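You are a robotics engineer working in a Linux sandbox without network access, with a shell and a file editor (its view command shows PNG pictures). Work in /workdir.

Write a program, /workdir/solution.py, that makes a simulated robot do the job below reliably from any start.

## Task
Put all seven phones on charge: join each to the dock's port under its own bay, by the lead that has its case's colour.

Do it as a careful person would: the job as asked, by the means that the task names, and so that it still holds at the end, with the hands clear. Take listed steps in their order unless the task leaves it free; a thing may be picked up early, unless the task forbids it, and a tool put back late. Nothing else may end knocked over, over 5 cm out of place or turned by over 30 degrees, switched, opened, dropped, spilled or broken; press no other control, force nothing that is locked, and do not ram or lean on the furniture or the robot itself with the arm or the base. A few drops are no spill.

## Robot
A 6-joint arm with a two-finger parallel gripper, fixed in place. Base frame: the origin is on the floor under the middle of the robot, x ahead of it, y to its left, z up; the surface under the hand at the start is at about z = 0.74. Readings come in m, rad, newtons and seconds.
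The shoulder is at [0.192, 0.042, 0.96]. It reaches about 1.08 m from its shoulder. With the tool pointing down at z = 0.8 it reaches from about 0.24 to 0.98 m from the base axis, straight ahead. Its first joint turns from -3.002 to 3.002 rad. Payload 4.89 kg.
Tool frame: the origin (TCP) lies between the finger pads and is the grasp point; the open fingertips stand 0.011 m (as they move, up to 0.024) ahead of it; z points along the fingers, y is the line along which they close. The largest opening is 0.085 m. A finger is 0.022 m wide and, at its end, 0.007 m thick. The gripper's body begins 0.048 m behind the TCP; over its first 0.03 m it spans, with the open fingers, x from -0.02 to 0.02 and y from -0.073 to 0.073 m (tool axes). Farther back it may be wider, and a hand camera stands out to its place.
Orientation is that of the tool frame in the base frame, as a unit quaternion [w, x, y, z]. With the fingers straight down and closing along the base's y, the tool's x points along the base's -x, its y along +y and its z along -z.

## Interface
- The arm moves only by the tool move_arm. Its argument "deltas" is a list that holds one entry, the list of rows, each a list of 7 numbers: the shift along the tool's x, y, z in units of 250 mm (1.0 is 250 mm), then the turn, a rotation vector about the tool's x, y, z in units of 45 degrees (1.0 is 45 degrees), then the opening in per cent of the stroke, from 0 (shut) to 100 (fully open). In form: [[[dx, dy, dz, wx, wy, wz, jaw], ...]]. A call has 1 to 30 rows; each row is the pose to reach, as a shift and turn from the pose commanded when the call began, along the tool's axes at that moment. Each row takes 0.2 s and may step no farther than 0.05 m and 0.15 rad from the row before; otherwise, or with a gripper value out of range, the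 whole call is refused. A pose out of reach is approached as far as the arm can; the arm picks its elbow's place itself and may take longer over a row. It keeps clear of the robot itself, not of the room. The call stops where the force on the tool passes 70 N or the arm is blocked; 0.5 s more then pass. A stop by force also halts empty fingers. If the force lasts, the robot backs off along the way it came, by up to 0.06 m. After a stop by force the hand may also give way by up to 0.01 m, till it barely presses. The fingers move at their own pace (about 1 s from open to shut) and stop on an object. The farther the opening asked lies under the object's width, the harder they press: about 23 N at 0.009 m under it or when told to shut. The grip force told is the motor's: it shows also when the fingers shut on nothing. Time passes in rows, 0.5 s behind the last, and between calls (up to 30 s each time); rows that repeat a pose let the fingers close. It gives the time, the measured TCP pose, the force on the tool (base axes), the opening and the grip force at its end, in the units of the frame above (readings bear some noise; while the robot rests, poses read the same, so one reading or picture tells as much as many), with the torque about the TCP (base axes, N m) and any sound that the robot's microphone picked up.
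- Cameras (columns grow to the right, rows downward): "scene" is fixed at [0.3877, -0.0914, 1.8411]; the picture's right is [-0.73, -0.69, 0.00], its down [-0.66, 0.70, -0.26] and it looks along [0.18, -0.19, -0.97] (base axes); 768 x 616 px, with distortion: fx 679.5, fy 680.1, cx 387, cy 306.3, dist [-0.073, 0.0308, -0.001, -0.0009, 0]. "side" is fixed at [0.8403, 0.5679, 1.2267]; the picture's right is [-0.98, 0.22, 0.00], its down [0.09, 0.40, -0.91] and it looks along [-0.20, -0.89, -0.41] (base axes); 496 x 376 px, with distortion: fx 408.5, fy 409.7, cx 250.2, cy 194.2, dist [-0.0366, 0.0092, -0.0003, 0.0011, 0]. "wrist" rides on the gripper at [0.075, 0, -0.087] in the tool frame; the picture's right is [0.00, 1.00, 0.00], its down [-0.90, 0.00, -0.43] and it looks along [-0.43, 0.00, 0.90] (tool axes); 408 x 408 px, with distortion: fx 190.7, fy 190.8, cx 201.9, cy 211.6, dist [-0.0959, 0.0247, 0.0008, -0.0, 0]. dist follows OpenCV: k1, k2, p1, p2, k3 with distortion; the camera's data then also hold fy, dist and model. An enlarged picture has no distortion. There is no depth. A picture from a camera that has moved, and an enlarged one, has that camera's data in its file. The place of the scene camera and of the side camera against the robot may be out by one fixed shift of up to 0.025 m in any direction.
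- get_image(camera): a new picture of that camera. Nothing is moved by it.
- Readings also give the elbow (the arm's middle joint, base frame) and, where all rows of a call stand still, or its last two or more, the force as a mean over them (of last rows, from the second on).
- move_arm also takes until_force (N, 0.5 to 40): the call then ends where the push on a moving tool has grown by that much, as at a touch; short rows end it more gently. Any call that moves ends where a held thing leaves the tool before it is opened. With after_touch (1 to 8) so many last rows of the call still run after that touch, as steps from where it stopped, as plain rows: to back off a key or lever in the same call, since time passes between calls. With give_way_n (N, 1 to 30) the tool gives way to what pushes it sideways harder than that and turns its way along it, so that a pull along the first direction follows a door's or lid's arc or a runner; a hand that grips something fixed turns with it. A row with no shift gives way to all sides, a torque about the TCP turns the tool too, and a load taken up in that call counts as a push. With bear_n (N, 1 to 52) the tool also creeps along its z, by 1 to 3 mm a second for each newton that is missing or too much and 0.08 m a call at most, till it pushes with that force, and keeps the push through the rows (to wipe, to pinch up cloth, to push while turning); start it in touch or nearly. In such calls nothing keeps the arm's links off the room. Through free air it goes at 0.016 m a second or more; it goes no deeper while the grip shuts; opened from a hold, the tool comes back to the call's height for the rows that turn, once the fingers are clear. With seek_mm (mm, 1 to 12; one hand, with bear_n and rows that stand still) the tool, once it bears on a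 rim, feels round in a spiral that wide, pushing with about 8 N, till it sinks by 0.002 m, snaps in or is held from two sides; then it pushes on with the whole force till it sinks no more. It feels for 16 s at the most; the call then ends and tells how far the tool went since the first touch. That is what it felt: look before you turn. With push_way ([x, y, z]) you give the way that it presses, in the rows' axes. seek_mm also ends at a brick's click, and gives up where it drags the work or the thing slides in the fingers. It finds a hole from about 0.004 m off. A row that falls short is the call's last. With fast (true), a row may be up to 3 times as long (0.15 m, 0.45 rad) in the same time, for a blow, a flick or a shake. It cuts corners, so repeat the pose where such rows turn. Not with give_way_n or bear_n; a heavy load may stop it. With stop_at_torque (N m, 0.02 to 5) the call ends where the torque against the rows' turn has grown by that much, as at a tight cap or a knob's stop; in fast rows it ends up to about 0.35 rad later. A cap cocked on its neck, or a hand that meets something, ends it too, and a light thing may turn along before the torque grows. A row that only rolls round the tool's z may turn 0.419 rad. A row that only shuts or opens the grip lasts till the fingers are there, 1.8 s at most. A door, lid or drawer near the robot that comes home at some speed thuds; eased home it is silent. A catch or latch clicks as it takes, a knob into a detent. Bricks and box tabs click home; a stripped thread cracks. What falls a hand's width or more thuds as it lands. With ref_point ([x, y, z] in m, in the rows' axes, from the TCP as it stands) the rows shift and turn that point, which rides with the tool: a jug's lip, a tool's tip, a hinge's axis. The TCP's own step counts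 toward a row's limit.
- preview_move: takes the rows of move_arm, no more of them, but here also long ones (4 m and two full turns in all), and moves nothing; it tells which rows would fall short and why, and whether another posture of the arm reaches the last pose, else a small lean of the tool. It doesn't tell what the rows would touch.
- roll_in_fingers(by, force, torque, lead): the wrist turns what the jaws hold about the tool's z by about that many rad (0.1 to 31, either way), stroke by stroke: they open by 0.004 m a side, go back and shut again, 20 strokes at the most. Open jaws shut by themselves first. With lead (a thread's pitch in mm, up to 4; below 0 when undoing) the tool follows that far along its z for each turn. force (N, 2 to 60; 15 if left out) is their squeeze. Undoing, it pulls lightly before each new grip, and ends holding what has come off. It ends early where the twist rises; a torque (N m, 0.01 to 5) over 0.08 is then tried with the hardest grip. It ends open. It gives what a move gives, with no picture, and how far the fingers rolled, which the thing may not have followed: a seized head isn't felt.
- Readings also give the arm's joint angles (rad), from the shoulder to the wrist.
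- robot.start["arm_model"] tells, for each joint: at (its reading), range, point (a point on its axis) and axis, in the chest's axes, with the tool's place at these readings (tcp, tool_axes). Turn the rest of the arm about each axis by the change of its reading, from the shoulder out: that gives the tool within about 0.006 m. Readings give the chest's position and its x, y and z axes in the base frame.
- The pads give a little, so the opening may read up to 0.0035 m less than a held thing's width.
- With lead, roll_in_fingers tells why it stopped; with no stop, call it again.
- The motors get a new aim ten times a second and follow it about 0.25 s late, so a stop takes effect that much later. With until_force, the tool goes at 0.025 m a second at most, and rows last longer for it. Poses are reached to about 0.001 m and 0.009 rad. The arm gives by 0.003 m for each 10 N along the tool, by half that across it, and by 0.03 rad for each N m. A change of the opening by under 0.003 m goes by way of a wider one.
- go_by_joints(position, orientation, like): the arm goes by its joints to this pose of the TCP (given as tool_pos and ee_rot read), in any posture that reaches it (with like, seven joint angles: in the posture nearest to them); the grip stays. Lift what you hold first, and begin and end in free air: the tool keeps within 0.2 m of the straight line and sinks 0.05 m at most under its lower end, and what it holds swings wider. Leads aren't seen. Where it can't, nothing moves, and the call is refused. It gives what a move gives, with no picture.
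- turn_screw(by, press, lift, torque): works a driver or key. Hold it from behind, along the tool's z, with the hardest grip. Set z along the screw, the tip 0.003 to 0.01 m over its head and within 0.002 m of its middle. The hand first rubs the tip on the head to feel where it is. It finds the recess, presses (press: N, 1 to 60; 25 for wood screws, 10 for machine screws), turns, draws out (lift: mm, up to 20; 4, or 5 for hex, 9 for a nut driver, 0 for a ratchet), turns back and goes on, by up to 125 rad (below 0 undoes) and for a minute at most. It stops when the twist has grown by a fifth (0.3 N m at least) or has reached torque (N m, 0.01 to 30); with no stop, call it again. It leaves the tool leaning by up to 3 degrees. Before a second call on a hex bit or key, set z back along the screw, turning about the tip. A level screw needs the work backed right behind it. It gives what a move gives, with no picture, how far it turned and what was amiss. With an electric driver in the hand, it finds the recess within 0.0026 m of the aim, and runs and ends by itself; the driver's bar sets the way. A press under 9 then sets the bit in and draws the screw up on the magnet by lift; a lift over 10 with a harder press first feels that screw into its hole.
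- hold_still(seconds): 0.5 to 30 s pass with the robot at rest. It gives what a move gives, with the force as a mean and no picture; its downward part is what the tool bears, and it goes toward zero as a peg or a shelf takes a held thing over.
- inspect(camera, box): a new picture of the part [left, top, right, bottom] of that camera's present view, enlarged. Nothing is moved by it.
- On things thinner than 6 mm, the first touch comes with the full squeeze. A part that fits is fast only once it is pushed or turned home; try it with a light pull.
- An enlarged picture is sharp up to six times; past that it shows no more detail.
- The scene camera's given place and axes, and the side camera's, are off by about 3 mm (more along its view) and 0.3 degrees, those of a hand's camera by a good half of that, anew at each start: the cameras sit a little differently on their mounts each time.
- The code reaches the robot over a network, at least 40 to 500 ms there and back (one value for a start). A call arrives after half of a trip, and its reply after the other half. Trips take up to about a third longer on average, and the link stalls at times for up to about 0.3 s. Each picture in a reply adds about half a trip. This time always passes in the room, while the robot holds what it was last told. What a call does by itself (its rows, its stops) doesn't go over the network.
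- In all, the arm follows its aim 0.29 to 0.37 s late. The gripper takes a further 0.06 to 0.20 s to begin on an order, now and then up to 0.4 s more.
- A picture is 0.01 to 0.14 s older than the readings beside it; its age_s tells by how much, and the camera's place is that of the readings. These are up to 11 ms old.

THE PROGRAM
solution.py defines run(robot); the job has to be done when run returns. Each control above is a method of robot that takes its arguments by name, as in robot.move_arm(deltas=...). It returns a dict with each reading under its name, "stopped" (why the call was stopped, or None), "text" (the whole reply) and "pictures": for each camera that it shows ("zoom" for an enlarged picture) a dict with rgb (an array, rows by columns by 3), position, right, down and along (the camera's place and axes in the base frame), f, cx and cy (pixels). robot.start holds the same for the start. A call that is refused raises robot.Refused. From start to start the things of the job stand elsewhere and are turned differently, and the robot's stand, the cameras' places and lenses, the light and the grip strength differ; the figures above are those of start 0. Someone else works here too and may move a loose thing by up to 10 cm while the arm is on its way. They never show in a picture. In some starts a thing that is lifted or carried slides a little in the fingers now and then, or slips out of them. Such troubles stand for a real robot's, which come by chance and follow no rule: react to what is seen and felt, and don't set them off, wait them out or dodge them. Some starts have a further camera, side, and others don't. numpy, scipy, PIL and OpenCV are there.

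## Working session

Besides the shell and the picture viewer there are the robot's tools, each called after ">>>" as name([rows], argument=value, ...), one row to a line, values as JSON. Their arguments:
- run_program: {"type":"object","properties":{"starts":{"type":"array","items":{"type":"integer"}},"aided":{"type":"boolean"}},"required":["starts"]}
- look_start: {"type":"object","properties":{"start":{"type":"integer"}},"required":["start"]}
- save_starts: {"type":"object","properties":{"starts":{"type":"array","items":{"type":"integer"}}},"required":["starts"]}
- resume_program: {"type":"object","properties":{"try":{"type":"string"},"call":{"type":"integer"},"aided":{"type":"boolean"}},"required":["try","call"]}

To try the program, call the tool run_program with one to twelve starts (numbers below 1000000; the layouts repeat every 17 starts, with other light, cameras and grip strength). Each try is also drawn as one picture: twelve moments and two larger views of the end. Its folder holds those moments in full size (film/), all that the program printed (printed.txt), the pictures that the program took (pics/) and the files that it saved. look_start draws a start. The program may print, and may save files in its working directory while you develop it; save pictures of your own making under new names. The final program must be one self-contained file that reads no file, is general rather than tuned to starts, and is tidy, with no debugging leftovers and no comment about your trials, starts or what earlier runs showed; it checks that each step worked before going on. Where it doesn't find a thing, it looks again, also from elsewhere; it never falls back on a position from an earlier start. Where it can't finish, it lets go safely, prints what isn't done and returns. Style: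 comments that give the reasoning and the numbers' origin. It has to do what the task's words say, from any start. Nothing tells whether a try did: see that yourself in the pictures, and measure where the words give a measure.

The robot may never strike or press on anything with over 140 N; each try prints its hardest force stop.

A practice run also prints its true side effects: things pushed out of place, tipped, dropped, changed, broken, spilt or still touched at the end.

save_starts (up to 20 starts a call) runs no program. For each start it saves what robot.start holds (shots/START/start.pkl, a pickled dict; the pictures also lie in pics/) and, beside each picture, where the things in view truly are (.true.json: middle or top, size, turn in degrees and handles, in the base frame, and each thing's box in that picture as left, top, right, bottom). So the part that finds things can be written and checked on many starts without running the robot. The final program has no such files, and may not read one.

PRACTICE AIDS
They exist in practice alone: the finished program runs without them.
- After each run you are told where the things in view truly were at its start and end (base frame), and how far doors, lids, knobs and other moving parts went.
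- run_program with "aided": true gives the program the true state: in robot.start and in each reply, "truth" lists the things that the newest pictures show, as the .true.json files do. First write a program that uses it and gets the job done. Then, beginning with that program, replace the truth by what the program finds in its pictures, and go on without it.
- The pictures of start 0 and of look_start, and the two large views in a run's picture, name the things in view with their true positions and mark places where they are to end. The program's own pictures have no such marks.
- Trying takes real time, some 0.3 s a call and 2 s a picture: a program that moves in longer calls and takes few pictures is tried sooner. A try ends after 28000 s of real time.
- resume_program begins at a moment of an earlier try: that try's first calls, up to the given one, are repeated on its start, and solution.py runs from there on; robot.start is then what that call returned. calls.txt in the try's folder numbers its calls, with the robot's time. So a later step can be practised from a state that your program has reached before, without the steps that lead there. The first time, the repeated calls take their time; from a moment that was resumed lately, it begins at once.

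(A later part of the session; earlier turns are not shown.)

```bash
cd /workdir; cat src/a_base.py src/b_arm.py
```

```text
"""Put seven phones on charge: wide plug into the dock's port, small plug into the phone."""
import cv2
import numpy as np
from scipy import ndimage
from scipy.optimize import least_squares, minimize
from scipy.spatial.distance import cdist
from scipy.spatial.transform import Rotation

UP = np.array([0.0, 0.0, 1.0])
np.set_printoptions(precision=2, suppress=True, linewidth=200)  #DBG
STATE = {'calls': 0}  #DBG
def note(*a):  #DBG
    with open('log.txt', 'a') as f: print('[%d]' % STATE['calls'], *a, file=f)  #DBG
TABLE_GUESS = 0.74      # given with the task; a touch measures it

# The dock, measured in enlarged pictures. Its frame has the origin on the table under the
# middle of the front face, x into the dock and y to the left of someone who faces it.
BAYS = 7
BAY_PITCH = 0.088
DOCK_HALF, DOCK_DEPTH, DOCK_HEIGHT = 0.312, 0.24, 0.067     # height with the phones
PHONE_HALF, PHONE_LENGTH, PHONE_RIM = 0.0395, 0.160, 0.006
PORT_AT = np.array([0.0, -0.030, 0.025])        # from the middle of its bay
SOCKET_AT = np.array([-0.002, 0.0, 0.060])


def bay_middle(bay):
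    return np.array([0.0, ((BAYS - 1) / 2 - bay) * BAY_PITCH, 0.0])


def heading(yaw):
    return np.array([np.cos(yaw), np.sin(yaw), 0.0])


def wrap(angle):
    return (angle + np.pi) % (2 * np.pi) - np.pi


def turn(vector):
    return Rotation.from_rotvec(vector).as_matrix()


def turn_between(a, b):
    """Rotation vector that takes the axes a to the axes b, in the frame they are given in."""
    return Rotation.from_matrix(b @ a.T).as_rotvec()


class Frame:
    """A place and three axes (the columns of R)."""

    def __init__(self, p, R):
        self.p, self.R = np.array(p, float), np.array(R, float)

    @classmethod
    def level(cls, p, yaw):
        return cls(p, turn(yaw * UP))

    @property
    def yaw(self):
        return np.arctan2(self.R[1, 0], self.R[0, 0])

    def out(self, points):
        return np.asarray(points, float) @ self.R.T + self.p

    def into(self, points):
        return (np.asarray(points, float) - self.p) @ self.R

    def __mul__(self, other):
        return Frame(self.out(other.p), self.R @ other.R)

    def inverse(self):
        return Frame(-self.p @ self.R, self.R.T)

    def shifted(self, by):
        return Frame(self.p + by, self.R)


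class View:
    """A picture with its camera. mount: shift and turn of the camera from its given place."""

    def __init__(self, picture, mount=np.zeros(6)):
        self.rgb = np.asarray(picture["rgb"], np.float32)
        axes = np.array([picture[k] for k in ("right", "down", "along")], float).T
        self.given = Frame(picture["position"], Rotation.from_matrix(axes).as_matrix())
        self.f = np.array([picture["f"], picture.get("fy", picture["f"])], float)
        self.centre = np.array([picture["cx"], picture["cy"]], float)
        self.dist = picture.get("dist")
        self.remount(mount)

    def remount(self, mount):
        self.camera = self.given * Frame(mount[:3], turn(mount[3:]))

    def project(self, points):
        q = self.camera.into(points)
        depth = np.maximum(q[..., 2], 1e-6)
        x, y = np.clip(q[..., 0] / depth, -3, 3), np.clip(q[..., 1] / depth, -3, 3)
        if self.dist is not None:
            k1, k2, p1, p2, k3 = self.dist
            r2 = x * x + y * y
            s = 1 + r2 * (k1 + r2 * (k2 + r2 * k3))
            x, y = (x * s + 2 * p1 * x * y + p2 * (r2 + 2 * x * x),
                    y * s + 2 * p2 * x * y + p1 * (r2 + 2 * y * y))
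        return np.stack([x, y], -1) * self.f + self.centre

    def sample(self, points, image=None):
        """Colours at a grid of points in the room, and which of the points are in view."""
        uv = self.project(points).astype(np.float32)
        rows, cols = self.rgb.shape[:2]
        seen = (uv >= 0).all(-1) & (uv[..., 0] <= cols - 1) & (uv[..., 1] <= rows - 1)
        return cv2.remap(self.rgb if image is None else image, uv[..., 0], uv[..., 1],
                         cv2.INTER_LINEAR, borderMode=cv2.BORDER_REPLICATE), seen


def span(low, high, step):
    return np.arange(low, high + step / 2, step)


def grid(xs, ys, z):
    """Points of a level grid; x runs along the rows' index and y along the columns'."""
    x, y = np.meshgrid(xs, ys, indexing="ij")
    return np.stack([x, y, np.full_like(x, z)], -1)


def blur(image, sigma):
    return cv2.GaussianBlur(image, (0, 0), sigma)


# ---------------------------------------------------------------- finding the dock

def dock_pattern(step):
    """The dock from above: bright rims round dark screens, a dark back, the table around."""
    xs, ys = span(-0.03, DOCK_DEPTH + 0.03, step), span(-DOCK_HALF - 0.03, DOCK_HALF + 0.03, step)
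    x, y = np.meshgrid(span(xs[0], xs[-1], step / 3), span(ys[0], ys[-1], step / 3), indexing="ij")
    pattern = np.where((x > -0.01) & (x < DOCK_DEPTH) & (abs(y) < DOCK_HALF), 0.2, 0.6)
    across = abs((y + BAY_PITCH / 2) % BAY_PITCH - BAY_PITCH / 2)
    inset = np.minimum(PHONE_HALF - across, PHONE_LENGTH / 2 - abs(x - SOCKET_AT[0] - PHONE_LENGTH / 2))
    inset[abs(y) > BAYS * BAY_PITCH / 2] = -1
    pattern[inset > 0] = 1.0
    pattern[inset > PHONE_RIM] = 0.0
    return blur(pattern.astype(np.float32), 3)[::3, ::3].copy(), np.array([xs[0], ys[0], 0.0])


def find_dock(view, around=None, hidden_below=None):
    """Best match of the dock's top in a picture: (correlation, the dock's frame).

    The picture is laid out on the plane of the phones' tops for each turn of the dock.
    """
    value = np.log(view.rgb.max(-1) + 8)
    value = np.clip(value - np.median(value), -1.2, 0.5)
    if hidden_below is not None:
        value[hidden_below:] = -0.6

    def search(step, middle, reach, yaws):
        pattern, corner = dock_pattern(step)
        xs = span(corner[0] - reach, DOCK_DEPTH + 0.03 + reach, step)
        ys = span(corner[1] - reach, -corner[1] + reach, step)
        points = grid(xs, ys, DOCK_HEIGHT)
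        best = (-1.0, Frame.level(middle, yaws[0]))
        for yaw in yaws:
            frame = Frame.level(middle, yaw)
            top, seen = view.sample(frame.out(points), value)
            top[~seen] = -0.3
            match = cv2.matchTemplate(blur(top, 0.8), pattern, cv2.TM_CCOEFF_NORMED)
            # the ports face the robot, with room for the leads between its stand and them
            match[middle @ heading(yaw) + xs[:len(match)] - corner[0] < 0.42] = -1
            i, j = np.unravel_index(match.argmax(), match.shape)
            if match[i, j] > best[0]:
                best = (float(match[i, j]), Frame.level(frame.out(np.array([xs[i], ys[j], 0.0]) - corner), yaw))
        return best

    if around is None:
        rough = search(0.008, TABLE_GUESS * UP, 1.0, np.radians(np.arange(-180, 180, 4)))[1]
    else:
        rough = search(0.006, around.p, 0.2, around.yaw + np.radians(span(-21, 21, 3)))[1]
    return search(0.003, rough.p, 0.03, rough.yaw + np.radians(span(-4, 4, 0.5)))


# ---------------------------------------------------------------- the arm

FINGER_TIP = 0.024      # the nearly shut fingers end this far ahead of the TCP
PAD_HALF = 0.011
FULL_OPENING = 0.085
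ROW_TIME = 0.2
CLEAR_ROWS = 235        # the gripper hides the wrist picture below this row
FINGERS_DOWN = np.diag([-1.0, 1.0, -1.0])
OUT_OF_REACH = "out of reach"


def hand_axes(yaw, tilt=0.0, roll=0.0):
    """Fingers down with their front edge toward yaw; tilt swings their tips ahead, roll to the left."""
    return turn(yaw * UP) @ turn([roll, -tilt, 0]) @ FINGERS_DOWN


def hand_angles(R):
    """The reverse of hand_axes."""
    x, y, z, w = Rotation.from_matrix(R @ FINGERS_DOWN).as_quat()
    yaw = wrap(2 * np.arctan2(z, w))
    swing = Rotation.from_matrix(turn(-yaw * UP) @ R @ FINGERS_DOWN).as_rotvec()
    return np.array([yaw, -swing[1], swing[0]])


def tip_height(tilt):
    """Height of the TCP when the fingertips touch the table."""
    return FINGER_TIP * np.cos(tilt) + PAD_HALF * np.sin(tilt)


def wrist_turn(place, yaw):
    """About how far from its middle the last joint stands; the arm's plane passes 0.13 m off its axis."""
    return wrap(yaw - np.arctan2(place[1], place[0]) + 0.25)


class Arm:
    """Moves to poses in the base frame, which move_arm wants as steps from its last aim."""

    def __init__(self, robot):
        self.robot, self.reply = robot, robot.start
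        self.aim = self.pose
        self.doubt = 0.0005 ** 2        # variance of our idea of the aim
        self.opening = FULL_OPENING
        self.heard = ""
        self.mount = np.zeros(6)
        self.lens = View(robot.start["pictures"]["wrist"])
        self.camera_on_hand = self.pose.inverse() * self.lens.given
        self.model = {k: np.array(v, float) for k, v in robot.start["arm_model"].items()}
        self.chest = Frame(robot.start["chest position"], np.array(robot.start["chest axes"]).T)

    @property
    def pose(self):
        w, x, y, z = self.reply["ee_rot"]
        return Frame(self.reply["tool_pos"], Rotation.from_quat([x, y, z, w]).as_matrix())

    @property
    def force(self):
        return np.array(self.reply.get("mean force", self.reply["ft_force"]), float)

    @property
    def gap(self):
        return self.reply["finger_gap"]

    def _forward(self, angles):
        m, frame = self.model, self.chest
        for point, axis, change in zip(m["point"], m["axis"], angles - m["at"]):
            R = turn(axis * change)
            frame = frame * Frame(point - R @ point, R)
        return frame * Frame(m["tcp"], m["tool_axes"].T)

    def reaches(self, pose):
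        """Whether the present posture gets there with some room left in every joint."""
        low, high = self.model["range"].T.copy()
        free = high > low
        low, high = low[free] + 0.06, high[free] - 0.06
        low[2] += 0.25      # a nearly straight elbow places the hand badly
        angles = np.array(self.reply["joint angles"], float)
        guess = angles[free]
        guess[0] += wrap(np.arctan2(pose.p[1], pose.p[0]) - np.arctan2(self.aim.p[1], self.aim.p[0]))
        guess[-1] = wrap(guess[0] - hand_angles(pose.R)[0])

        def miss(q):
            angles[free] = q
            got = self._forward(angles)
            return np.r_[got.p - pose.p, 0.3 * turn_between(got.R, pose.R)]

        fit = least_squares(miss, np.clip(guess, low + 0.01, high - 0.01), bounds=(low, high),
                            xtol=1e-4, ftol=1e-4, max_nfev=25)
        if np.linalg.norm(fit.fun) > 0.001:
            return False
        # The model lacks the robot's body, which is in the way close by and once the first joint
        # has swung some 1.9 rad; there the robot itself is asked.
        if abs(fit.x[0]) < 1.75 and np.hypot(*pose.p[:2]) > 0.38:
            return True
        level = hand_angles(self.aim.R)[0] - hand_angles(pose.R)[0]
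        STATE['calls'] += 1  #DBG
        return "body" not in self.robot.preview_move(deltas=self._rows([Frame(pose.p, turn(level * UP) @ pose.R)]))["text"]

    @staticmethod
    def _angles(pose):
        """The hand's angles, with the yaw unwrapped so that no turn leads through the last joint's stop."""
        angles = hand_angles(pose.R)
        angles[0] = np.arctan2(pose.p[1], pose.p[0]) - 0.25 + wrist_turn(pose.p, angles[0])
        return angles

    def _path(self, start, goal, speed):
        first, last = self._angles(start), self._angles(goal)
        # a row may turn 0.15 rad
        count = int(np.ceil(max(np.linalg.norm(goal.p - start.p) / (speed * ROW_TIME),
                                np.linalg.norm(last - first) / 0.125, 1e-3)))
        return [Frame(start.p + s * (goal.p - start.p), hand_axes(*(first + s * (last - first))))
                for s in np.arange(1, count) / count] + [goal]

    def move(self, *legs, opening=None, rest=0, **options):
        """Run along legs of (pose, speed in m/s). Returns why it was stopped, or None."""
        if opening is not None:
            self.opening = opening
        path = []
        for goal, speed in legs:
            path += self._path(path[-1] if path else self.aim, goal, speed)
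        path += [path[-1] if path else self.aim] * (rest if path else max(rest, 1))
        self.heard = ""
        while path:
            # 30 rows to a call, and under half a turn, where a rotation vector would flip
            count = 1
            while count < min(30, len(path)) and np.linalg.norm(turn_between(self.aim.R, path[count].R)) < 2.8:
                count += 1
            part, path = path[:count], path[count:]
            stopped = self._send(part, options)
            if stopped:
                return stopped
        return None

    def _rows(self, path):
        rows = [[*(self.aim.into(f.p) / 0.25), *(self.aim.R.T @ turn_between(self.aim.R, f.R) / (np.pi / 4)),
                 100 * self.opening / FULL_OPENING] for f in path]
        return [np.round(rows, 6).tolist()]

    def _send(self, path, options):
        start = self.aim
        self.reply = self.robot.move_arm(deltas=self._rows(path), **options)
        self.heard += str(self.reply.get("heard", ""))
        stopped, pose = self.reply["stopped"], self.pose
        if not stopped and OUT_OF_REACH in self.reply["text"]:
            stopped = OUT_OF_REACH
        STATE['calls'] += 1  #DBG
        if (stopped and 'as was asked' not in stopped) or self.heard not in ('', 'snap'): note('    >', stopped, '|', self.heard, '|', self.force, [l for l in self.reply['text'].split('\n') if OUT_OF_REACH in l])  #DBG
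        points = np.array([start.p] + [f.p for f in path])
        steps = np.linalg.norm(np.diff(points, axis=0), axis=1)
        if stopped and "row's line" in stopped:
            # the aim stays on the path, as far along as the hand got
            shares = np.linspace(0, 1, 41)[:, None, None]
            line = points[:-1] + shares * np.diff(points, axis=0)
            k, row = np.unravel_index(np.linalg.norm(line - pose.p, axis=-1).argmin(), line.shape[:2])
            self.aim = Frame(line[k, row], min(path, key=lambda f: np.linalg.norm(turn_between(f.R, pose.R))).R)
            self.doubt += 0.0005 ** 2
        elif stopped or "bear_n" in options or np.linalg.norm(pose.p - path[-1].p) > 0.015:
            self.aim, self.doubt = pose, 0.001 ** 2
        else:
            self.aim = path[-1]
            self.doubt += (0.001 * steps.sum()) ** 2
            if np.linalg.norm(self.force) < 2 and steps.sum() > 0.003:
                # The free hand scatters round the true aim: 0.4 mm after slow rows, 1.3 mm after
                # quick ones. Averaging these misses keeps our idea of the aim from drifting.
                scatter = 0.0004 if steps[steps > 0][-1] < 0.0025 else 0.0013
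                gain = self.doubt / (self.doubt + scatter ** 2)
                self.doubt *= 1 - gain
                self.aim = Frame(self.aim.p + gain * (pose.p - self.aim.p),
                                 turn(0.05 * turn_between(self.aim.R, pose.R)) @ self.aim.R)
        return stopped

    def go_by_joints(self, pose):
        """For where a straight line leaves the arm's reach. Returns why it failed, or None."""
        x, y, z, w = Rotation.from_matrix(pose.R).as_quat()
        STATE['calls'] += 1; note('    > by joints')  #DBG
        try:
            self.reply = self.robot.go_by_joints(position=pose.p.tolist(), orientation=[w, x, y, z],
                                                 like=list(self.reply["joint angles"]))
        except self.robot.Refused:
            return OUT_OF_REACH
        self.aim, self.doubt = self.pose, 0.001 ** 2
        return self.reply["stopped"]

    def look(self, points=None):
        """A wrist picture, enlarged to just take in these points if there are any."""
        STATE['calls'] += 1  #DBG
        if points is None:
            return View(self.robot.get_image(camera="wrist")["pictures"]["wrist"], self.mount)
        self.lens.camera = self.pose * self.camera_on_hand
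        uv = self.lens.project(points).reshape(-1, 2)
        size = self.lens.rgb.shape[1]
        half = np.clip(np.ptp(uv, axis=0).max() / 2, size / 12, size / 2)       # sharp up to six times
        middle = np.clip((uv.min(0) + uv.max(0)) / 2, half, size - half)
        box = [int(round(v)) for v in np.r_[middle - half, middle + half]]
        return View(self.robot.inspect(camera="wrist", box=box)["pictures"]["zoom"], self.mount)

    def nearest(self, pose):
        """This pose, moved toward or away from the base as far as it takes to reach it; or None."""
        outward = heading(np.arctan2(pose.p[1], pose.p[0]))
        way = outward if np.hypot(*pose.p[:2]) < 0.6 else -outward
        return next(filter(self.reaches, (pose.shifted(by * way) for by in span(0, 0.3, 0.015))), None)

    def viewpoint(self, place, yaw, tilt):
        """The pose that puts the camera at this place, or as near to it as the arm reaches."""
        R = hand_axes(yaw, tilt)
        return self.nearest(Frame(place - R @ self.camera_on_hand.p, R))
```

```bash
cd /workdir; cat src/c_dock.py src/d_leads.py
```

```text
# ---------------------------------------------------------------- ports and sockets

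def find_opening(view, dock, middle, outer, inner, shades, reach):
    """Where a framed opening in the dock's front shows: (correlation, pixel), or None.

    outer and inner are the frame's half sizes; shades are of the wall, the frame and the hole.
    """
    step, margin = 0.00015, 0.0017
    count = np.round((np.array(outer) + margin) / step).astype(int)
    y, z = np.meshgrid(*[np.arange(-n, n + 1) * step for n in count], indexing="ij")

    def box(half):
        return np.clip((half[0] - abs(y)) / step + 0.5, 0, 1) * np.clip((half[1] - abs(z)) / step + 0.5, 0, 1)

    wall, rim, hole = shades
    pattern = blur((wall + (rim - wall) * box(outer) + (hole - rim) * box(inner)).astype(np.float32), 2.5)
    extra = int(reach / step)
    y, z = np.meshgrid(*[np.arange(-n - extra, n + extra + 1) * step for n in count], indexing="ij")
    front, seen = view.sample(dock.out(middle + np.stack([0 * y, y, z], -1)), view.rgb.max(-1))
    match = cv2.matchTemplate(front, pattern, cv2.TM_CCOEFF_NORMED)
    i, j = np.unravel_index(match.argmax(), match.shape)
    whole = seen[i:i + pattern.shape[0], j:j + pattern.shape[1]].all()
    if not whole or min(i, j) == 0 or max(i, j) == 2 * extra or match[i, j] < 0.6:
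        return None

    def peak(a, b, c):
        return 0.5 * (a - c) / min(a - 2 * b + c, -1e-9)

    offset = np.array([0, i - extra + peak(*match[i - 1:i + 2, j]), j - extra + peak(*match[i, j - 1:j + 2])])
    return match[i, j], view.project(dock.out(middle + step * offset))


PORT_LOOK = dict(outer=(0.0075, 0.0035), inner=(0.0068, 0.0028), shades=(0.15, 1.0, 0.0))
SOCKET_LOOK = dict(outer=(0.0056, 0.0027), inner=(0.0048, 0.0019), shades=(1.0, 0.7, 0.0))


def fit_dock(views, dock):
    """Dock, sockets and the camera's mounting error that best explain these close views.

    The views look from different sides, so a camera that sits off its given place (by some 2 mm
    and 0.2 degrees) would see the same port in different places. Returns None if too little shows.
    """
    guess, mount = dock, np.zeros(6)
    sockets = np.array([bay_middle(b) + SOCKET_AT for b in range(BAYS)])
    nominal = sockets.copy()

    def unpack(x):
        return (Frame.level(guess.p + x[:3], guess.yaw + x[3]), x[4:10],
                nominal + x[10:13] + x[13:].reshape(BAYS, 3))

    # known beforehand: the dock's place roughly and its height by touch; its turn; the mount;
    # the phones together; each phone in its bay
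    spread = np.r_[0.02, 0.02, 0.0001, 0.05, [0.002] * 3, [0.004] * 3, [0.002] * 3, [0.001, 0.001, 0.0002] * BAYS]
    x = np.zeros(len(spread))
    for reach in (0.011, 0.003):
        sightings = []
        for view in views:
            view.remount(mount)
            for bay in range(BAYS):
                for is_port, place, look in ((True, bay_middle(bay) + PORT_AT, PORT_LOOK),
                                             (False, sockets[bay], SOCKET_LOOK)):
                    uv = view.project(dock.out(place))
                    if (uv > 0).all() and (uv < view.rgb.shape[0]).all():
                        found = find_opening(view, dock, place, reach=reach, **look)
                        if found:
                            sightings.append((view, bay, is_port, found[1]))
        if len(sightings) < 12:
            return None

        def misses(x):
            dock, mount, sockets = unpack(x)
            for view in views:
                view.remount(mount)
            return np.array([view.project(dock.out(bay_middle(bay) + PORT_AT if is_port else sockets[bay])) - uv
                             for view, bay, is_port, uv in sightings])

        for loss in ("soft_l1", "cauchy"):
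            x = least_squares(lambda x: np.r_[misses(x).ravel() / 0.4, x / spread], x,
                              x_scale=spread, loss=loss, f_scale=2.0).x
        dock, mount, sockets = unpack(x)
    good = np.linalg.norm(misses(x), axis=1) < 1.5
    note('fit', len(good), good.sum(), np.sqrt((misses(x)[good] ** 2).mean()).round(2), mount * 1000, (sockets - nominal).mean(0) * 1000)  #DBG
    # Both end bays must show: otherwise the fit could be a whole bay off.
    seen = {bay for (_, bay, is_port, _), ok in zip(sightings, good) if ok and not is_port}
    if good.sum() < 12 or not {0, BAYS - 1} <= seen:
        return None
    return dock, mount, sockets


# ---------------------------------------------------------------- leads on the table

class Kind:
    """A plug's sizes, measured in enlarged pictures; places are from the body's middle."""

    def __init__(self, name, length, width, height, metal, metal_width):
        self.name, self.length, self.width, self.height = name, length, width, height
        self.metal, self.metal_width = metal, metal_width
        self.tip = length / 2 + metal
        self.grip = length / 2 - 0.0055 - PAD_HALF      # the fingers stay 5.5 mm short of the dock


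WIDE = Kind("wide", 0.0245, 0.016, 0.008, 0.008, 0.012)
SMALL = Kind("small", 0.022, 0.012, 0.007, 0.006, 0.0083)
CABLE_RADIUS = 0.0018
LEAD_LENGTH = 0.38      # cable and both bodies
TRACE_STEP = 0.004
TABLE, HIDDEN = -1, -2  # labels in a map; a lead has the number of its bay


def table_colour(colours):
    """The bare table is the commonest colour on it; it gives the light's cast and strength."""
    colours = colours.reshape(-1, 3)
    for share in (60, 80):
        off = np.linalg.norm(colours - np.median(colours, 0), axis=1)
        colours = colours[off <= np.percentile(off, share)]
    return np.maximum(np.median(colours, 0), 1)


def chroma(ratio):
    """Hue and its strength as a complex number, from a colour divided by the table's."""
    return ratio @ np.exp(2j * np.pi / 3 * np.arange(3)).astype(np.complex64)


def case_colours(view, dock):
    """Each phone's case against the table's colour, read along the rim's front and sides."""
    table, seen = view.sample(dock.out(grid(span(-0.2, -0.04, 0.004), span(-0.3, 0.3, 0.004), 0)))
    table = table_colour(table[seen])
    inset = PHONE_HALF - PHONE_RIM / 2
    rim = np.vstack([grid([SOCKET_AT[0] + PHONE_RIM / 2], span(-0.025, 0.025, 0.001), DOCK_HEIGHT)[0],
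                     grid(span(0.015, 0.05, 0.001), [-inset, inset], DOCK_HEIGHT).reshape(-1, 3)])
    # the rim is only two pixels wide here, so it is sought where the outline is brightest
    offsets = grid(span(-0.006, 0.006, 0.001), span(-0.006, 0.006, 0.001), 0).reshape(-1, 1, 3)
    outlines = [view.sample(dock.out(rim + offsets + bay_middle(bay)))[0] for bay in range(BAYS)]
    return np.array([np.median(colours[colours.max(-1).mean(1).argmax()], 0) for colours in outlines]) / table


def behind_dock(eye, points):
    """Which points the dock hides from an eye, all in the dock's frame."""
    low, high = np.array([-0.005, -DOCK_HALF - 0.003, -1]), np.array([DOCK_DEPTH, DOCK_HALF + 0.003, DOCK_HEIGHT + 0.002])
    way = eye - points + 1e-9
    a, b = (low - points) / way, (high - points) / way
    return np.maximum(np.minimum(a, b).max(-1), 0) < np.maximum(a, b).min(-1)


class Map:
    """A level plane in the dock's frame, seen from above: which lead shows where, and how fully."""

    def __init__(self, low, high, step, height=0.005):
        self.low, self.step = np.array(low[:2], float), step
        self.points = grid(span(low[0], high[0], step), span(low[1], high[1], step), height)
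        shape = self.points.shape[:2]
        self.label, self.cover = np.full(shape, HIDDEN), np.zeros(shape, np.float32)
        self.shade = np.zeros(shape, np.float32)

    def part(self, band):
        return np.s_[:, slice(*np.searchsorted(self.points[0, :, 1], band))]

    def forget(self, band):
        self.label[self.part(band)] = HIDDEN

    def add(self, view, dock, cases, edge, band=(-np.inf, np.inf)):
        """Take in what a picture shows of this band of y. edge is the x of the table's edge."""
        part = self.part(band)
        points = self.points[part]
        rgb, seen = view.sample(dock.out(points))
        seen &= ~behind_dock(dock.into(view.camera.p), points)
        down = view.camera.into(dock.out(points))
        seen &= down[..., 1] < 0.13 * down[..., 2]       # lower down are the fingers
        on_table = seen & (points[..., 0] > edge)
        if on_table.sum() < 100:
            return
        table = table_colour(rgb[on_table][::7])
        ratio = rgb / table
        hue, case_hue = chroma(ratio), chroma(cases)
        # Shadows and the table's grain: the median over 6 cm, which no plug fills.
        coarse = max(1, int(0.004 / self.step))
        bare = on_table & (points[..., 0] > edge + 0.004) & (abs(hue) < 0.2)
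        unknown = ndimage.binary_dilation(~bare[::coarse, ::coarse])        # with the cables' shadows
        nearest = ndimage.distance_transform_edt(unknown, return_distances=False, return_indices=True)
        level = ratio.mean(-1)[::coarse, ::coarse][tuple(nearest)]
        level = cv2.medianBlur(np.clip(level * 100, 0, 255).astype(np.uint8), 15) / np.float32(100)
        level = np.maximum(cv2.resize(level, seen.shape[::-1]), 0.75)
        bright = ratio.mean(-1) / level
        # A coloured lead is known by its hue, which shade and blurred edges leave alone;
        # a case with no hue to speak of is known by being brighter than the table.
        plain = abs(case_hue) < 0.2 * cases.mean(-1)
        apart = abs(np.angle(hue[..., None] * case_hue.conj()))
        apart[..., plain] = np.pi
        label = apart.argmin(-1)

        def narrow(amount):
            """Drop what is broader than a plug, or past the edge than a cable: glare, or the floor."""
            amount = np.maximum(amount * seen, 0).astype(np.float32)
            return np.where(on_table, *[cv2.morphologyEx(amount, cv2.MORPH_TOPHAT, np.ones((n, n), np.uint8))
                                        for n in (int(0.03 / self.step) | 1, int(0.008 / self.step) | 1)])

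        cover = narrow(abs(hue) / level) / abs(case_hue)[label] * (apart.min(-1) < 0.6)
        # Pictures clip at 255: white then reads less than it is, and in glare it can't be told at all.
        glare = level * table.mean() > 238
        for bay in np.flatnonzero(plain):
            pale = narrow(np.where(rgb.mean(-1) > 248, 1, (bright - 1) / (cases[bay].mean() - 1)))
            pale *= (abs(hue) < 0.28 * ratio.mean(-1)) & ~glare
            label[pale > cover] = bay
            cover = np.maximum(cover, pale)
        label[cover < 0.4] = TABLE
        self.shade[part][seen] = np.log(ratio.mean(-1) + 0.1)[seen]
        seen &= ~(glare & (label == TABLE))
        self.label[part][seen], self.cover[part][seen] = label[seen], np.minimum(cover, 1)[seen]

    def front_edge(self):
        """The x of the table's edge: the sharpest change of shade that runs all along the dock."""
        xs, shade = self.points[:, 0, 0], blur(self.shade, 1)
        seen = ndimage.binary_erosion(self.shade != 0, iterations=3)
        change = np.ma.median(np.ma.array(abs(np.gradient(shade, axis=0)), mask=~seen), axis=1).filled(0)
        return xs[(change * (xs < -0.2) * (seen.sum(1) > 100)).argmax()]

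    def at(self, image, points, order=1, outside=0.0):
        index = (np.asarray(points)[..., :2] - self.low) / self.step
        return ndimage.map_coordinates(image, np.moveaxis(index, -1, 0), order=order, cval=outside)

    def evidence(self, bay):
        """1 where this lead shows, -1 on bare table, and about 0 where it may lie hidden."""
        own = np.where(self.label == bay, np.clip(4 * self.cover - 1.8, -0.2, 1), -0.3)
        return np.where(self.label == TABLE, -1.0, own).astype(np.float32)


class Plug:
    """A plug lying on the table; frame is at its body's middle, x toward the tip."""

    def __init__(self, bay, kind, place, yaw, score):
        self.bay, self.kind, self.score = bay, kind, score
        self.frame = Frame.level([place[0], place[1], kind.height / 2], yaw)


def plug_pattern(kind, step):
    """Points round a plug and weights that sum to 1 where the evidence is as a plug would give."""
    x, y = [a.ravel() for a in np.meshgrid(span(-0.026, 0.018, step), span(-0.013, 0.013, step))]
    outside = np.maximum(abs(x) - kind.length / 2, abs(y) - kind.width / 2 - 0.0002)
    tail = x < -kind.length / 2
    # the metal mirrors whatever is near, often the body, so it doesn't count
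    metal = (x > 0) & (abs(y) < kind.metal_width / 2 + 0.0005)
    weights = (0.45 * share(outside < 0) + 0.2 * share(tail & (abs(y) < CABLE_RADIUS))
               - 0.35 * share((outside > 0) & (outside < 0.004) & ~metal & ~(tail & (abs(y) < 0.003))))
    used = weights != 0
    return np.stack([x, y], -1)[used], weights[used]


def share(mask):
    return mask / mask.sum()


def find_plug(table, bay, kind, place, reach):
    """Where near this place a plug of this kind and colour fits best; None if nothing is like one."""
    evidence = blur(table.evidence(bay), 0.0005 / table.step)
    solid = blur((table.label == bay).astype(np.float32), 0.004 / table.step) > 0.5
    solid &= np.linalg.norm((table.points - place)[..., :2], axis=-1) < reach
    stride = round(0.002 / table.step)
    middles = table.points[::stride, ::stride][solid[::stride, ::stride]][:, :2]
    if not len(middles):
        return None

    def scores(pattern, places, yaw):
        points, weights = pattern
        return table.at(evidence, places[..., None, :] + points @ turn(yaw * UP)[:2, :2].T, outside=-0.3) @ weights

    rough, fine = plug_pattern(kind, 0.002), plug_pattern(kind, 0.0005)
    yaws = np.radians(np.arange(0, 360, 12))
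    rough_scores = np.array([scores(rough, middles, yaw) for yaw in yaws])
    plugs = []
    while len(plugs) < 3 and rough_scores.max() > 0.3:
        a, k = np.unravel_index(rough_scores.argmax(), rough_scores.shape)
        first = np.r_[middles[k], yaws[a]]
        fit = minimize(lambda q: -scores(fine, q[:2], q[2]), first, method="Nelder-Mead", options=dict(
            initial_simplex=first + np.vstack([np.zeros(3), np.diag([0.001, 0.001, 0.08])]), xatol=1e-3, fatol=2e-4))
        plugs.append(Plug(bay, kind, fit.x[:2], fit.x[2], -fit.fun))
        rough_scores[:, np.linalg.norm(middles - middles[k], axis=1) < 0.011] = -1
    return max(plugs, key=lambda plug: plug.score, default=None)


def trace_cable(table, evidence, start, yaw, behind=None):
    """Follow a lead from a point, also across places where others hide it: (score, points)."""
    bends = np.radians(span(-24, 24, 6))     # the tightest loops have a radius of 1 cm
    paths = np.array(start, float)[None, None] if behind is None else behind[None]
    first = paths.shape[1]
    yaws, sums = np.array([yaw]), np.zeros(1)
    best = (0.0, paths[0])
    for count in range(first, int(1.08 * LEAD_LENGTH / TRACE_STEP)):
        new_yaws = (yaws[:, None] + bends).ravel()
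        parent = np.repeat(np.arange(len(yaws)), len(bends))
        ends = paths[parent, -1] + TRACE_STEP * np.stack([np.cos(new_yaws), np.sin(new_yaws)], -1)
        gain = table.at(evidence, ends, outside=-0.3) - 2.5 * np.tile(bends, len(yaws)) ** 2
        if count > 10:      # never back along the part already followed
            gain -= 1.1 * (abs(paths[parent, :-10] - ends[:, None]).max(-1).min(1) < 0.0025)
        new_sums = sums[parent] + gain
        order = np.argsort(-new_sums)
        # keep the best of each cluster of like endings, so that real alternatives survive
        cells = np.round(ends[order] / 0.001) @ [1e6, 1e3] + np.round(new_yaws[order] / 0.2)
        kept = order[np.sort(np.unique(cells, return_index=True)[1])[:30]]
        paths = np.concatenate([paths[parent[kept]], ends[kept, None]], 1)
        yaws, sums = new_yaws[kept], new_sums[kept]
        if sums[0] > best[0]:
            best = (sums[0], paths[0])
        if sums[0] < best[0] - 9:
            break
    return best


class Lead:
    """A lead as the map shows it: its path from plug to plug, a point every millimetre."""

    def __init__(self, table, bay, points):
        self.bay = bay
        along = np.arange(len(points)) * TRACE_STEP
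        fine = span(0, along[-1], 0.001)
        self.path = ndimage.gaussian_filter1d(np.stack([np.interp(fine, along, c) for c in points.T], -1),
                                              2, axis=0, mode="nearest")
        self.whole = abs(along[-1] - LEAD_LENGTH) < 0.03
        self.labels = table.at(table.label, self.path, order=0, outside=HIDDEN)
        # The path is to start at the wide plug. That fills 0.78 of a 6 mm blur, the small one 0.64
        # and a cable 0.24; what other leads hide counts half.
        own, leads = [blur(mask.astype(np.float32), 0.006 / table.step) for mask in (table.label == bay, table.label >= 0)]
        ends = [table.at(own / (1 - 0.5 * (leads - own)), end).max() for end in (self.path[:20], self.path[-20:])]
        if ends[0] < ends[1]:
            self.path, self.labels = self.path[::-1], self.labels[::-1]
        # of a trace that breaks off, the lead's middle may lie beyond the end
        self.broken = not self.whole and (min(ends) < 0.52 or len(fine) < 250)
        self.middle = round(500 * LEAD_LENGTH) if self.broken else len(fine) // 2

    def end(self, kind):
        """Roughly where this plug lies."""
        path = self.path if kind is WIDE else self.path[::-1]
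        way = path[8] - path[min(45, len(path) - 1)]
        return Plug(self.bay, kind, path[11], np.arctan2(way[1], way[0]), 0.0)

    @property
    def sides(self):
        """The range of y that it takes up."""
        return self.path[:, 1].min(), self.path[:, 1].max()

    def under(self, other):
        """Over how many millimetres the other lead hides this one."""
        return int(((cdist(self.path, other.path).min(1) < 0.004) & (self.labels == other.bay)).sum())

    def standing(self):
        """Where its bend may stand on edge: (place, heading of the cable), or None.

        From above such a bend is a hairpin; it ends the trace, or shows under half its width.
        """
        if self.broken:
            i = max(len(self.path) - 21, 0)
            return self.path[i], self.yaw_at(i)
        near = np.arange(self.middle - 65, self.middle + 16)
        widths = np.linalg.norm(self.path[near] - self.path[near + 50], axis=1)
        i = near[widths.argmin()]
        return ((self.path[i] + self.path[i + 50]) / 2, self.yaw_at(i)) if widths.min() < 0.019 else None

    def yaw_at(self, i):
        way = self.path[min(i + 8, len(self.path) - 1)] - self.path[max(i - 8, 0)]
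        return np.arctan2(way[1], way[0])

    def centred(self, i):
        """The middle of the curved piece that the finger pads would cover at this point."""
        return (self.path[i] + self.path[[max(i - 11, 0), min(i + 11, len(self.path) - 1)]].mean(0)) / 2


def find_lead(table, bay, edge):
    """The longest cable of this colour, followed both ways from places where it shows well."""
    own = (table.label == bay).astype(np.float32)
    evidence = blur(table.evidence(bay), 0.0008 / table.step)
    # a cable fills about a third of the wider blur; plugs and glare fill more, specks less
    wide = blur(own, 0.004 / table.step)
    seeds = table.points[(evidence > 0.6) & (wide > 0.25) & (wide < 0.5) & (table.points[..., 0] > edge + 0.02)][:, :2]
    yaws = np.radians(np.arange(0, 180, 6))
    lines = span(-0.012, 0.012, 0.002)[:, None, None] * np.stack([np.cos(yaws), np.sin(yaws)], -1)
    seeds = seeds[::max(1, len(seeds) // 300)]
    straight = table.at(evidence, seeds[:, None, None] + lines).mean(1)
    best = (8.0, None)
    for _ in range(4):
        if not len(seeds) or straight.max() < 0.5:
            break
        k, a = np.unravel_index(straight.argmax(), straight.shape)
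        score, half = trace_cable(table, evidence, seeds[k], yaws[a])
        more, path = trace_cable(table, evidence, None, yaws[a] + np.pi, half[::-1])
        score += more + 15 * sum(table.at(wide, end).max() > 0.6 for end in (path[:6], path[-6:]))
        if score > best[0]:
            best = (score, path)
        straight[np.linalg.norm(seeds[:, None] - path, axis=-1).min(1) < 0.012] = -1
    return None if best[1] is None else Lead(table, bay, best[1])


def stands_out(top, bay, kind, mouth):
    """By how much a plug at this opening falls short of being home; None if there is no plug.

    top is a map of the plane of the plug's upper face. Only the body's back half is matched,
    since the dock may hide its front.
    """
    points, weights = plug_pattern(kind, 0.0005)
    back = points[:, 0] < 0.003
    offsets = grid(span(-0.011, 0.004, 0.0002), span(-0.002, 0.002, 0.0004), 0)[..., :2]
    places = mouth[:2] - [kind.length / 2, 0] + offsets[:, :, None] + points[back]
    scores = top.at(blur(top.evidence(bay), 0.0005 / top.step), places) @ weights[back] / abs(weights[back]).sum()
    best = np.unravel_index(scores.argmax(), scores.shape)
    note('  seat', bay, kind.name, round(scores.max(), 2), offsets[best] * 1000)  #DBG
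    # a seated plug scores about 0.9, and its body lies 1.3 mm into the opening's frame
    return 0.0013 - offsets[best][0] if scores.max() > 0.55 else None
```

```bash
cd /workdir; sed -n 1,310p src/e_job.py
```

```text
# ---------------------------------------------------------------- the job

FAST, CARRY, FEEL = 0.22, 0.10, 0.025   # m/s; until_force allows no more than the last
TRAVEL = 0.135          # TCP above the table: fingertips 4 cm over the phones and seated leads
GRIP_TILT = np.radians(5)               # keeps the gripper's body off the dock's front
PINCH_OPENING = 0.013   # round a cable, and narrow enough to fit into the bend
SPARE_OPENING = 0.009   # round a plug
MAP_LOW, MAP_HIGH = (-0.42, -0.76), (0.14, 0.52)
SURVEY_X = -0.14        # from above here one picture takes in all from the table's edge to the dock
OTHER_X = (-0.03, -0.30)                # from these the glare and the floor fall elsewhere
HANG_X = -0.047         # a lead laid down from here has its plugs some 7 cm before the dock
LANE_RIGHT, LANE_LEFT = 0.065, 0.088    # from a lane's middle: what its plugs and the fingers need
PARKING = (-0.66, 0.39)                 # the table runs on past both ends of the dock
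HOME = 0.002            # a plug that stands out by more hasn't snapped in
SNUG = 0.0009           # three times the scatter in seeing that; a plug beyond it is pressed again
PATIENCE = 3600         # seconds after which nothing new is begun; the job takes about 1000


class Job:
    """Works from left to right, one bay at a time.

    A seated lead can't be moved, and its loop would pin down whatever lay under it. So each bay's
    lane is cleared first, its lead is laid out straight in it, and only then plugged in.
    """

    def __init__(self, robot):
        self.arm = Arm(robot)
        self.dock = self.sockets = self.cases = None
        self.edge = MAP_LOW[0]
        self.map = Map(MAP_LOW, MAP_HIGH, 0.001)
        self.leads = {}                             # the loose leads, by bay
        self.seated = [{} for _ in range(BAYS)]     # how far each plug in an opening stands out
        self.missed = [[] for _ in range(BAYS)]     # where the fingers have just missed each cable
        self.examined = set()                       # doubtful leads looked into since one was last moved
        self.dodge = [0.0] * BAYS                   # shift of each lane, to where the fingers have room
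        self.veer = [0.0] * BAYS                    # how far beside the hand a kinked lead's plugs land

    # ---- getting about

    def travel(self, pose, opening=None):
        """Go to a pose by way of the travelling height. Returns whether the hand got there."""
        arm = self.arm

        def raised(frame):
            return frame.shifted(max(0.0, self.dock.p[2] + TRAVEL - frame.p[2]) * UP)

        legs = [(leg, FAST) for leg in (raised(arm.aim), raised(pose), pose)]
        stopped = arm.move(*legs, opening=opening)
        if stopped == OUT_OF_REACH and arm.aim.p[2] > self.dock.p[2] + TRAVEL - 0.01:
            # the joints' way may sink 5 cm under its lower end
            stopped = (arm.move((arm.aim.shifted(0.05 * UP), FAST)) not in (None, OUT_OF_REACH)
                       or arm.go_by_joints(raised(pose).shifted(0.05 * UP)) or arm.move((pose, FAST)))
        return not stopped

    def go_look(self, place, yaw, tilt, points=None, opening=None):
        """A picture from a place and toward a heading, of these points; all in the dock's frame."""
        pose = self.arm.viewpoint(self.dock.out(place), self.dock.yaw + yaw, tilt)
        if pose is None or not self.travel(pose, opening):
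            return None
        return self.arm.look(None if points is None else self.dock.out(points))

    def descend(self, pose, opening):
        """Feel down to a pose, from above all that stands here. Returns whether nothing was in the way."""
        if not self.travel(Frame([*pose.p[:2], self.dock.p[2] + TRAVEL - 0.035], pose.R), opening):
            return False
        self.arm.move((pose.shifted(0.010 * UP), FEEL), (pose.shifted(-0.002 * UP), 0.008), until_force=3)
        note('  down', pose.R.T @ (self.arm.pose.p - pose.p) * 1000)  #DBG
        return self.arm.pose.p[2] < pose.p[2] + 0.002       # a cable under a finger is 3.6 mm

    def let_go(self, opening):
        """Open just enough, and rise clear of what was held."""
        self.arm.move(opening=opening, rest=3)
        self.arm.move((self.arm.aim.shifted(0.02 * UP - 0.003 * self.dock.R[:, 0]), 0.04))

    def hand_fits(self, tips, yaw, opening):
        """Whether the hand, with its tips on the table here, stays off the dock and the seated plugs.

        The fingers' linkage widens upward: by 13 mm a side at the ports' height, 31 mm at the sockets'.
        """
        parts = [(grid([0.0], span(-DOCK_HALF, DOCK_HALF, 0.005), 0), 0.036),
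                 (grid(span(0, DOCK_DEPTH, 0.005), [-DOCK_HALF - 0.02, DOCK_HALF + 0.02], 0), 0.036)]
        for bay, plugs in enumerate(self.seated):
            parts += [(grid(span(-0.035, 0, 0.005), [self.mouth(bay, kind)[1]], 0),
                       kind.width / 2 + (0.013 if kind is WIDE else 0.031)) for kind in plugs]
        hand = Frame.level([*tips[:2], 0], yaw)
        return not any((abs(hand.into(points)[..., :2]) < [0.02, opening / 2 + side]).all(-1).any()
                       for points, side in parts)

    # ---- the dock

    def dock_guesses(self):
        """Where the fixed cameras put the dock (the arm may hide it), then places around the hand."""
        start = self.arm.robot.start
        for camera in ("scene", "side"):
            if camera in start["pictures"]:
                yield find_dock(View(start["pictures"][camera]))[1]
        bearing = np.arctan2(start["tool_pos"][1], start["tool_pos"][0])
        for by in (0, -0.6, 0.6, -1.2, 1.2):
            yield Frame.level(0.65 * heading(bearing + by) + TABLE_GUESS * UP, bearing + by)

    def locate_dock(self):
        """Find the dock with the wrist camera, the second time from right in front of it."""
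        for self.dock in self.dock_guesses():
            for again in (False, True):
                view = self.go_look([-0.10, 0, 0.38], 0, 0)
                if view is None:
                    break
                score, self.dock = find_dock(view, self.dock if again else None, CLEAR_ROWS + 10)
                note('dock', round(score, 2), self.dock.p * 1000, round(np.degrees(self.dock.yaw), 1))  #DBG
                if score < 0.5:     # the dock scores 0.6 to 0.8, other things under 0.45
                    break
            else:
                self.cases = case_colours(view, self.dock)
                return True
        return False

    def touch_table(self):
        """Measure the table's height with the fingertips, on a bare spot."""
        arm, table = self.arm, self.map
        room = ndimage.distance_transform_edt(table.label == TABLE) * table.step
        x, y = table.points[..., 0], table.points[..., 1]
        room[(x < -0.2) | (x > -0.06)] = 0
        best = (np.minimum(room, 0.035) - 0.01 * abs(y)).argmax()
        spot = self.dock.out(table.points.reshape(-1, 3)[best] * [1, 1, 0])
        pose = Frame(spot + tip_height(GRIP_TILT) * UP, hand_axes(self.dock.yaw, GRIP_TILT))
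        touched = (self.travel(pose.shifted(0.03 * UP), WIDE.width)
                   and arm.move((pose.shifted(-0.02 * UP), 0.008), until_force=3))
        if touched:
            self.dock.p[2] = arm.pose.p[2] - tip_height(GRIP_TILT)
        note('table', self.dock.p[2] * 1000, room.ravel()[best], 'edge', self.edge)  #DBG
        return bool(touched)

    def measure_dock(self, aside):
        """Find ports and sockets to a few tenths of a millimetre, in five close views of the front."""
        views = []
        for y, yaw, tilt in [(-0.235, 0.5, 0.55), (-0.15, -0.5, 0.35), (-0.015, 0.0, 0.8),
                             (0.12, 0.55, 0.35), (0.205, -0.5, 0.55)]:
            sight = hand_axes(yaw + aside, tilt + 0.42)[:, 2]     # the camera looks 0.42 rad past the fingers
            views.append(self.go_look([0, y, 0.04] - 0.22 * sight, yaw + aside, tilt,
                                      [[0, y + a, b] for a in (-0.085, 0.085) for b in (0.01, 0.07)], FULL_OPENING))
        fit = fit_dock([view for view in views if view], self.dock)
        if fit:
            self.dock, self.arm.mount, self.sockets = fit
        note('dock', self.dock.p * 1000, np.degrees(self.dock.yaw))  #DBG
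        return bool(fit)

    def learn_dock(self):
        for aside in (0.0, 0.2, -0.2):
            if self.locate_dock():
                self.photograph(-0.15, 0.15)
                self.edge = self.map.front_edge()
                if self.touch_table() and self.measure_dock(aside):
                    return True
        return False

    def mouth(self, bay, kind):
        return bay_middle(bay) + PORT_AT if kind is WIDE else self.sockets[bay]

    def check(self, bay):
        """See from straight above which plugs sit in this bay's openings, and how deep."""
        middle = bay_middle(bay) + [-0.025, PORT_AT[1] / 2, 0]
        view = self.go_look(middle + 0.24 * UP, 0, GRIP_TILT, middle + grid([-0.05, 0.03], [-0.045, 0.045], 0.05))
        for kind in (WIDE, SMALL) if view else ():
            mouth = self.mouth(bay, kind)
            top = Map(mouth - [0.07, 0.03, 0], mouth + [0, 0.03, 0], 0.0003, mouth[2] + kind.height / 2)
            top.add(view, self.dock, self.cases, self.edge)
            self.seated[bay][kind] = stands_out(top, bay, kind, mouth)
            if self.seated[bay][kind] is None:
                del self.seated[bay][kind]
            else:
                self.leads.pop(bay, None)

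    def home(self, bay, kinds=(WIDE, SMALL)):
        return all(self.seated[bay].get(kind, np.inf) < HOME for kind in kinds)

    # ---- knowing where the leads are

    def photograph(self, low, high, x=SURVEY_X):
        """Renew the map between these values of y, in strips of at most 0.32 m; other views add to it."""
        borders = np.linspace(low, high, int(np.ceil((high - low) / 0.32)) + 1)
        strips = list(zip(borders[:-1], borders[1:]))
        if self.dock.into(self.arm.aim.p)[1] > (low + high) / 2:
            strips.reverse()
        for y in np.mean(strips, axis=1):
            band = np.array([y - 0.161, y + 0.161])
            view = self.go_look([x, y, 0.38], 0, -0.12, grid([x - 0.2, x + 0.17], band, 0))
            if view:
                if x == SURVEY_X:
                    self.map.forget(band)
                self.map.add(view, self.dock, self.cases, self.edge, band)

    def survey(self, *ranges, x=SURVEY_X):
        """Look at these ranges of y, or at the whole table, and trace the leads there anew."""
        ranges = [np.clip([low - 0.05, high + 0.05], MAP_LOW[1], MAP_HIGH[1])
                  for low, high in ranges or [(MAP_LOW[1], MAP_HIGH[1])]]
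        if np.ptp(ranges) <= 0.32 * len(ranges):
            ranges = [(np.min(ranges), np.max(ranges))]
        for low, high in ranges:
            self.photograph(low, high, x)
        for bay in range(BAYS):
            lead = self.leads.pop(bay, None)
            if self.seated[bay]:
                continue
            if not lead or any(lead.sides[1] > low - 0.1 and lead.sides[0] < high + 0.1 for low, high in ranges):
                lead = find_lead(self.map, bay, self.edge)
            if lead:
                self.leads[bay] = lead
        keep(self.map, [l.end(k) for l in self.leads.values() for k in (WIDE, SMALL)], [l.path for l in self.leads.values()])  #DBG

    def close_up(self, place, yaw, tilt):
        """A fine map of the 12 cm round a place, seen from above it with the hand turned to yaw."""
        place = np.array([*place[:2], 0.0])
        view = self.go_look(place + 0.2 * UP, yaw, tilt, place + grid([-0.06, 0.06], [-0.06, 0.06], 0))
        near = Map(place - 0.06, place + 0.06, 0.0004)
        if view:
            near.add(view, self.dock, self.cases, self.edge)
        return near

    def lane(self, bay):
        """y of the middle of a lead that lies ready for this bay.

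        Seating the wide plug shoves the small one some 2 cm to the left; from here it then lies
        midway between its own wide plug and that of the bay before.
        """
        return bay_middle(bay)[1] + PORT_AT[1] - 0.010 + self.dodge[bay]

    def in_lane(self, y, lead):
        """The other loose leads that would lie under this one or its fingers, were it laid out at y."""
        return [other for other in self.leads.values() if other is not lead
                and ((other.path[:, 1] > y - LANE_RIGHT) & (other.path[:, 1] < y + LANE_LEFT)
                     & (other.path[:, 0] > -0.27)).any()]

    def on_top(self, lead):
        return [other for other in self.leads.values()
                if other is not lead and lead.under(other) > max(1, other.under(lead))]

    def ready(self, lead, relaid):
        """Whether it lies so that short, straight moves seat it and its loop stays in its lane.

        A kink stays however often the lead is laid anew, so the limits widen each time.
        """
        wide, small, y = lead.end(WIDE).frame, lead.end(SMALL).frame, self.lane(lead.bay)
        slack = 0.015 * relaid
        return (lead.whole and y - 0.055 - slack < lead.sides[0] and lead.sides[1] < y + 0.05 + slack / 2
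                and small.p[1] > y + 0.02 - slack / 3 and small.p[1] - wide.p[1] > 0.035
                and all(-0.12 - slack < plug.p[0] < -0.07 + slack and abs(plug.yaw) < 0.45 + 15 * slack
                        for plug in (wide, small)))

    # ---- moving a whole lead

    def grips(self, lead):
        """Hand poses that take this cable alone, the nearest to its middle first: (index, pose)."""
        table, middle, costs = self.map, min(lead.middle, len(lead.path) - 11), {}
        shown = (table.label >= 0) & (abs(table.points[..., :2] - lead.path[middle]).max(-1) < 0.13)
        shown &= table.points[..., 0] > self.edge + 0.002
        things, own = table.points[shown], table.label[shown] == lead.bay
        for i in range(middle % 3, len(lead.path), 3):
            if abs(i - middle) <= 100 and 10 <= i < len(lead.path) - 10:
                x, y, _ = Frame.level([*lead.centred(i), 0], lead.yaw_at(i)).into(things).T
                # square millimetres of anything but this piece of cable under or between the fingers
                crowd = ((abs(x) < PAD_HALF + 0.001) & (abs(y) < 0.016) & ~(own & (abs(y) < 0.006))).sum()
                missed = sum(np.linalg.norm(lead.path[i] - place) < 0.011 for place in self.missed[lead.bay])
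                costs[i] = abs(i - middle) + crowd + 60 * missed
        for i in sorted(costs, key=costs.get):
            place = np.array([*lead.centred(i), tip_height(0)])
            if not self.hand_fits(place, lead.yaw_at(i), PINCH_OPENING):
                continue
            # Either way round grips alike; take the one that keeps the wrist off its stop,
            # both here and laid down, when the cable runs from right to left through the fingers.
            for half_turn in sorted((0, np.pi), key=lambda half_turn: max(
                    abs(wrist_turn(self.dock.out(place), self.dock.yaw + yaw + half_turn))
                    for yaw in (lead.yaw_at(i), np.pi / 2))):
                if self.arm.reaches(self.dock * Frame(place, hand_axes(lead.yaw_at(i) + half_turn))):
                    yield i, half_turn

    def pinch(self, lead, i, yaw):
        """Take the cable at this point of its path. Returns whether just one cable is held."""
        arm, near = self.arm, self.close_up(lead.path[i], yaw, 0)
        shifts = grid(span(-0.012, 0.012, 0.0006), span(-0.012, 0.012, 0.0006), 0).reshape(-1, 3)[:, :2]
        fits = near.at(blur(near.evidence(lead.bay), 2.5), lead.path[max(i - 24, 0):i + 25] + shifts[:, None]).mean(1)
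        best = (fits - 10 * np.linalg.norm(shifts, axis=1)).argmax()      # a straight piece fits all along itself
        note('  cable', i - lead.middle, fits[best].round(2), shifts[best] * 1000)  #DBG
        if fits[best] < 0:
            return False
        place = lead.centred(i) + shifts[best]
        # a bend that overhangs the table droops; the fingers can follow once both are past the edge
        sink = 0.012 if place[0] < self.edge - 0.025 else 0
        grip = Frame([*place, tip_height(0) - sink], hand_axes(yaw))
        if not self.descend(self.dock * grip, PINCH_OPENING):
            return False
        arm.move(opening=0, rest=3)
        note('  pinch', arm.gap)  #DBG
        return 0.001 < arm.gap < 0.005

    def laying_path(self, y, hang, yaw):
        """From hanging with its tips at the table to lying flat: the hand swings round the tips.

        A lead laid on this arc stays straight, and its plugs tip over onto their flat sides.
        The arc ends 4 cm up: lower down, the twist in the pinched bend spreads the plugs apart.
        """
        # past the dock's ends there is room to keep farther from the table's edge
        x = HANG_X + (0.035 if abs(y) > DOCK_HALF + 0.09 else 0)
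        run = min(hang, x - self.edge - 0.02)
        return [self.dock * Frame([x - run * np.cos(a), y, tip_height(0) + 0.003 + hang * np.sin(a)], hand_axes(yaw))
                for a in np.radians(span(12, 90, 6.5))[::-1]]

    def places_for(self, lead, bay):
        """Where this lead may be laid while that bay is worked on, the best first."""
```

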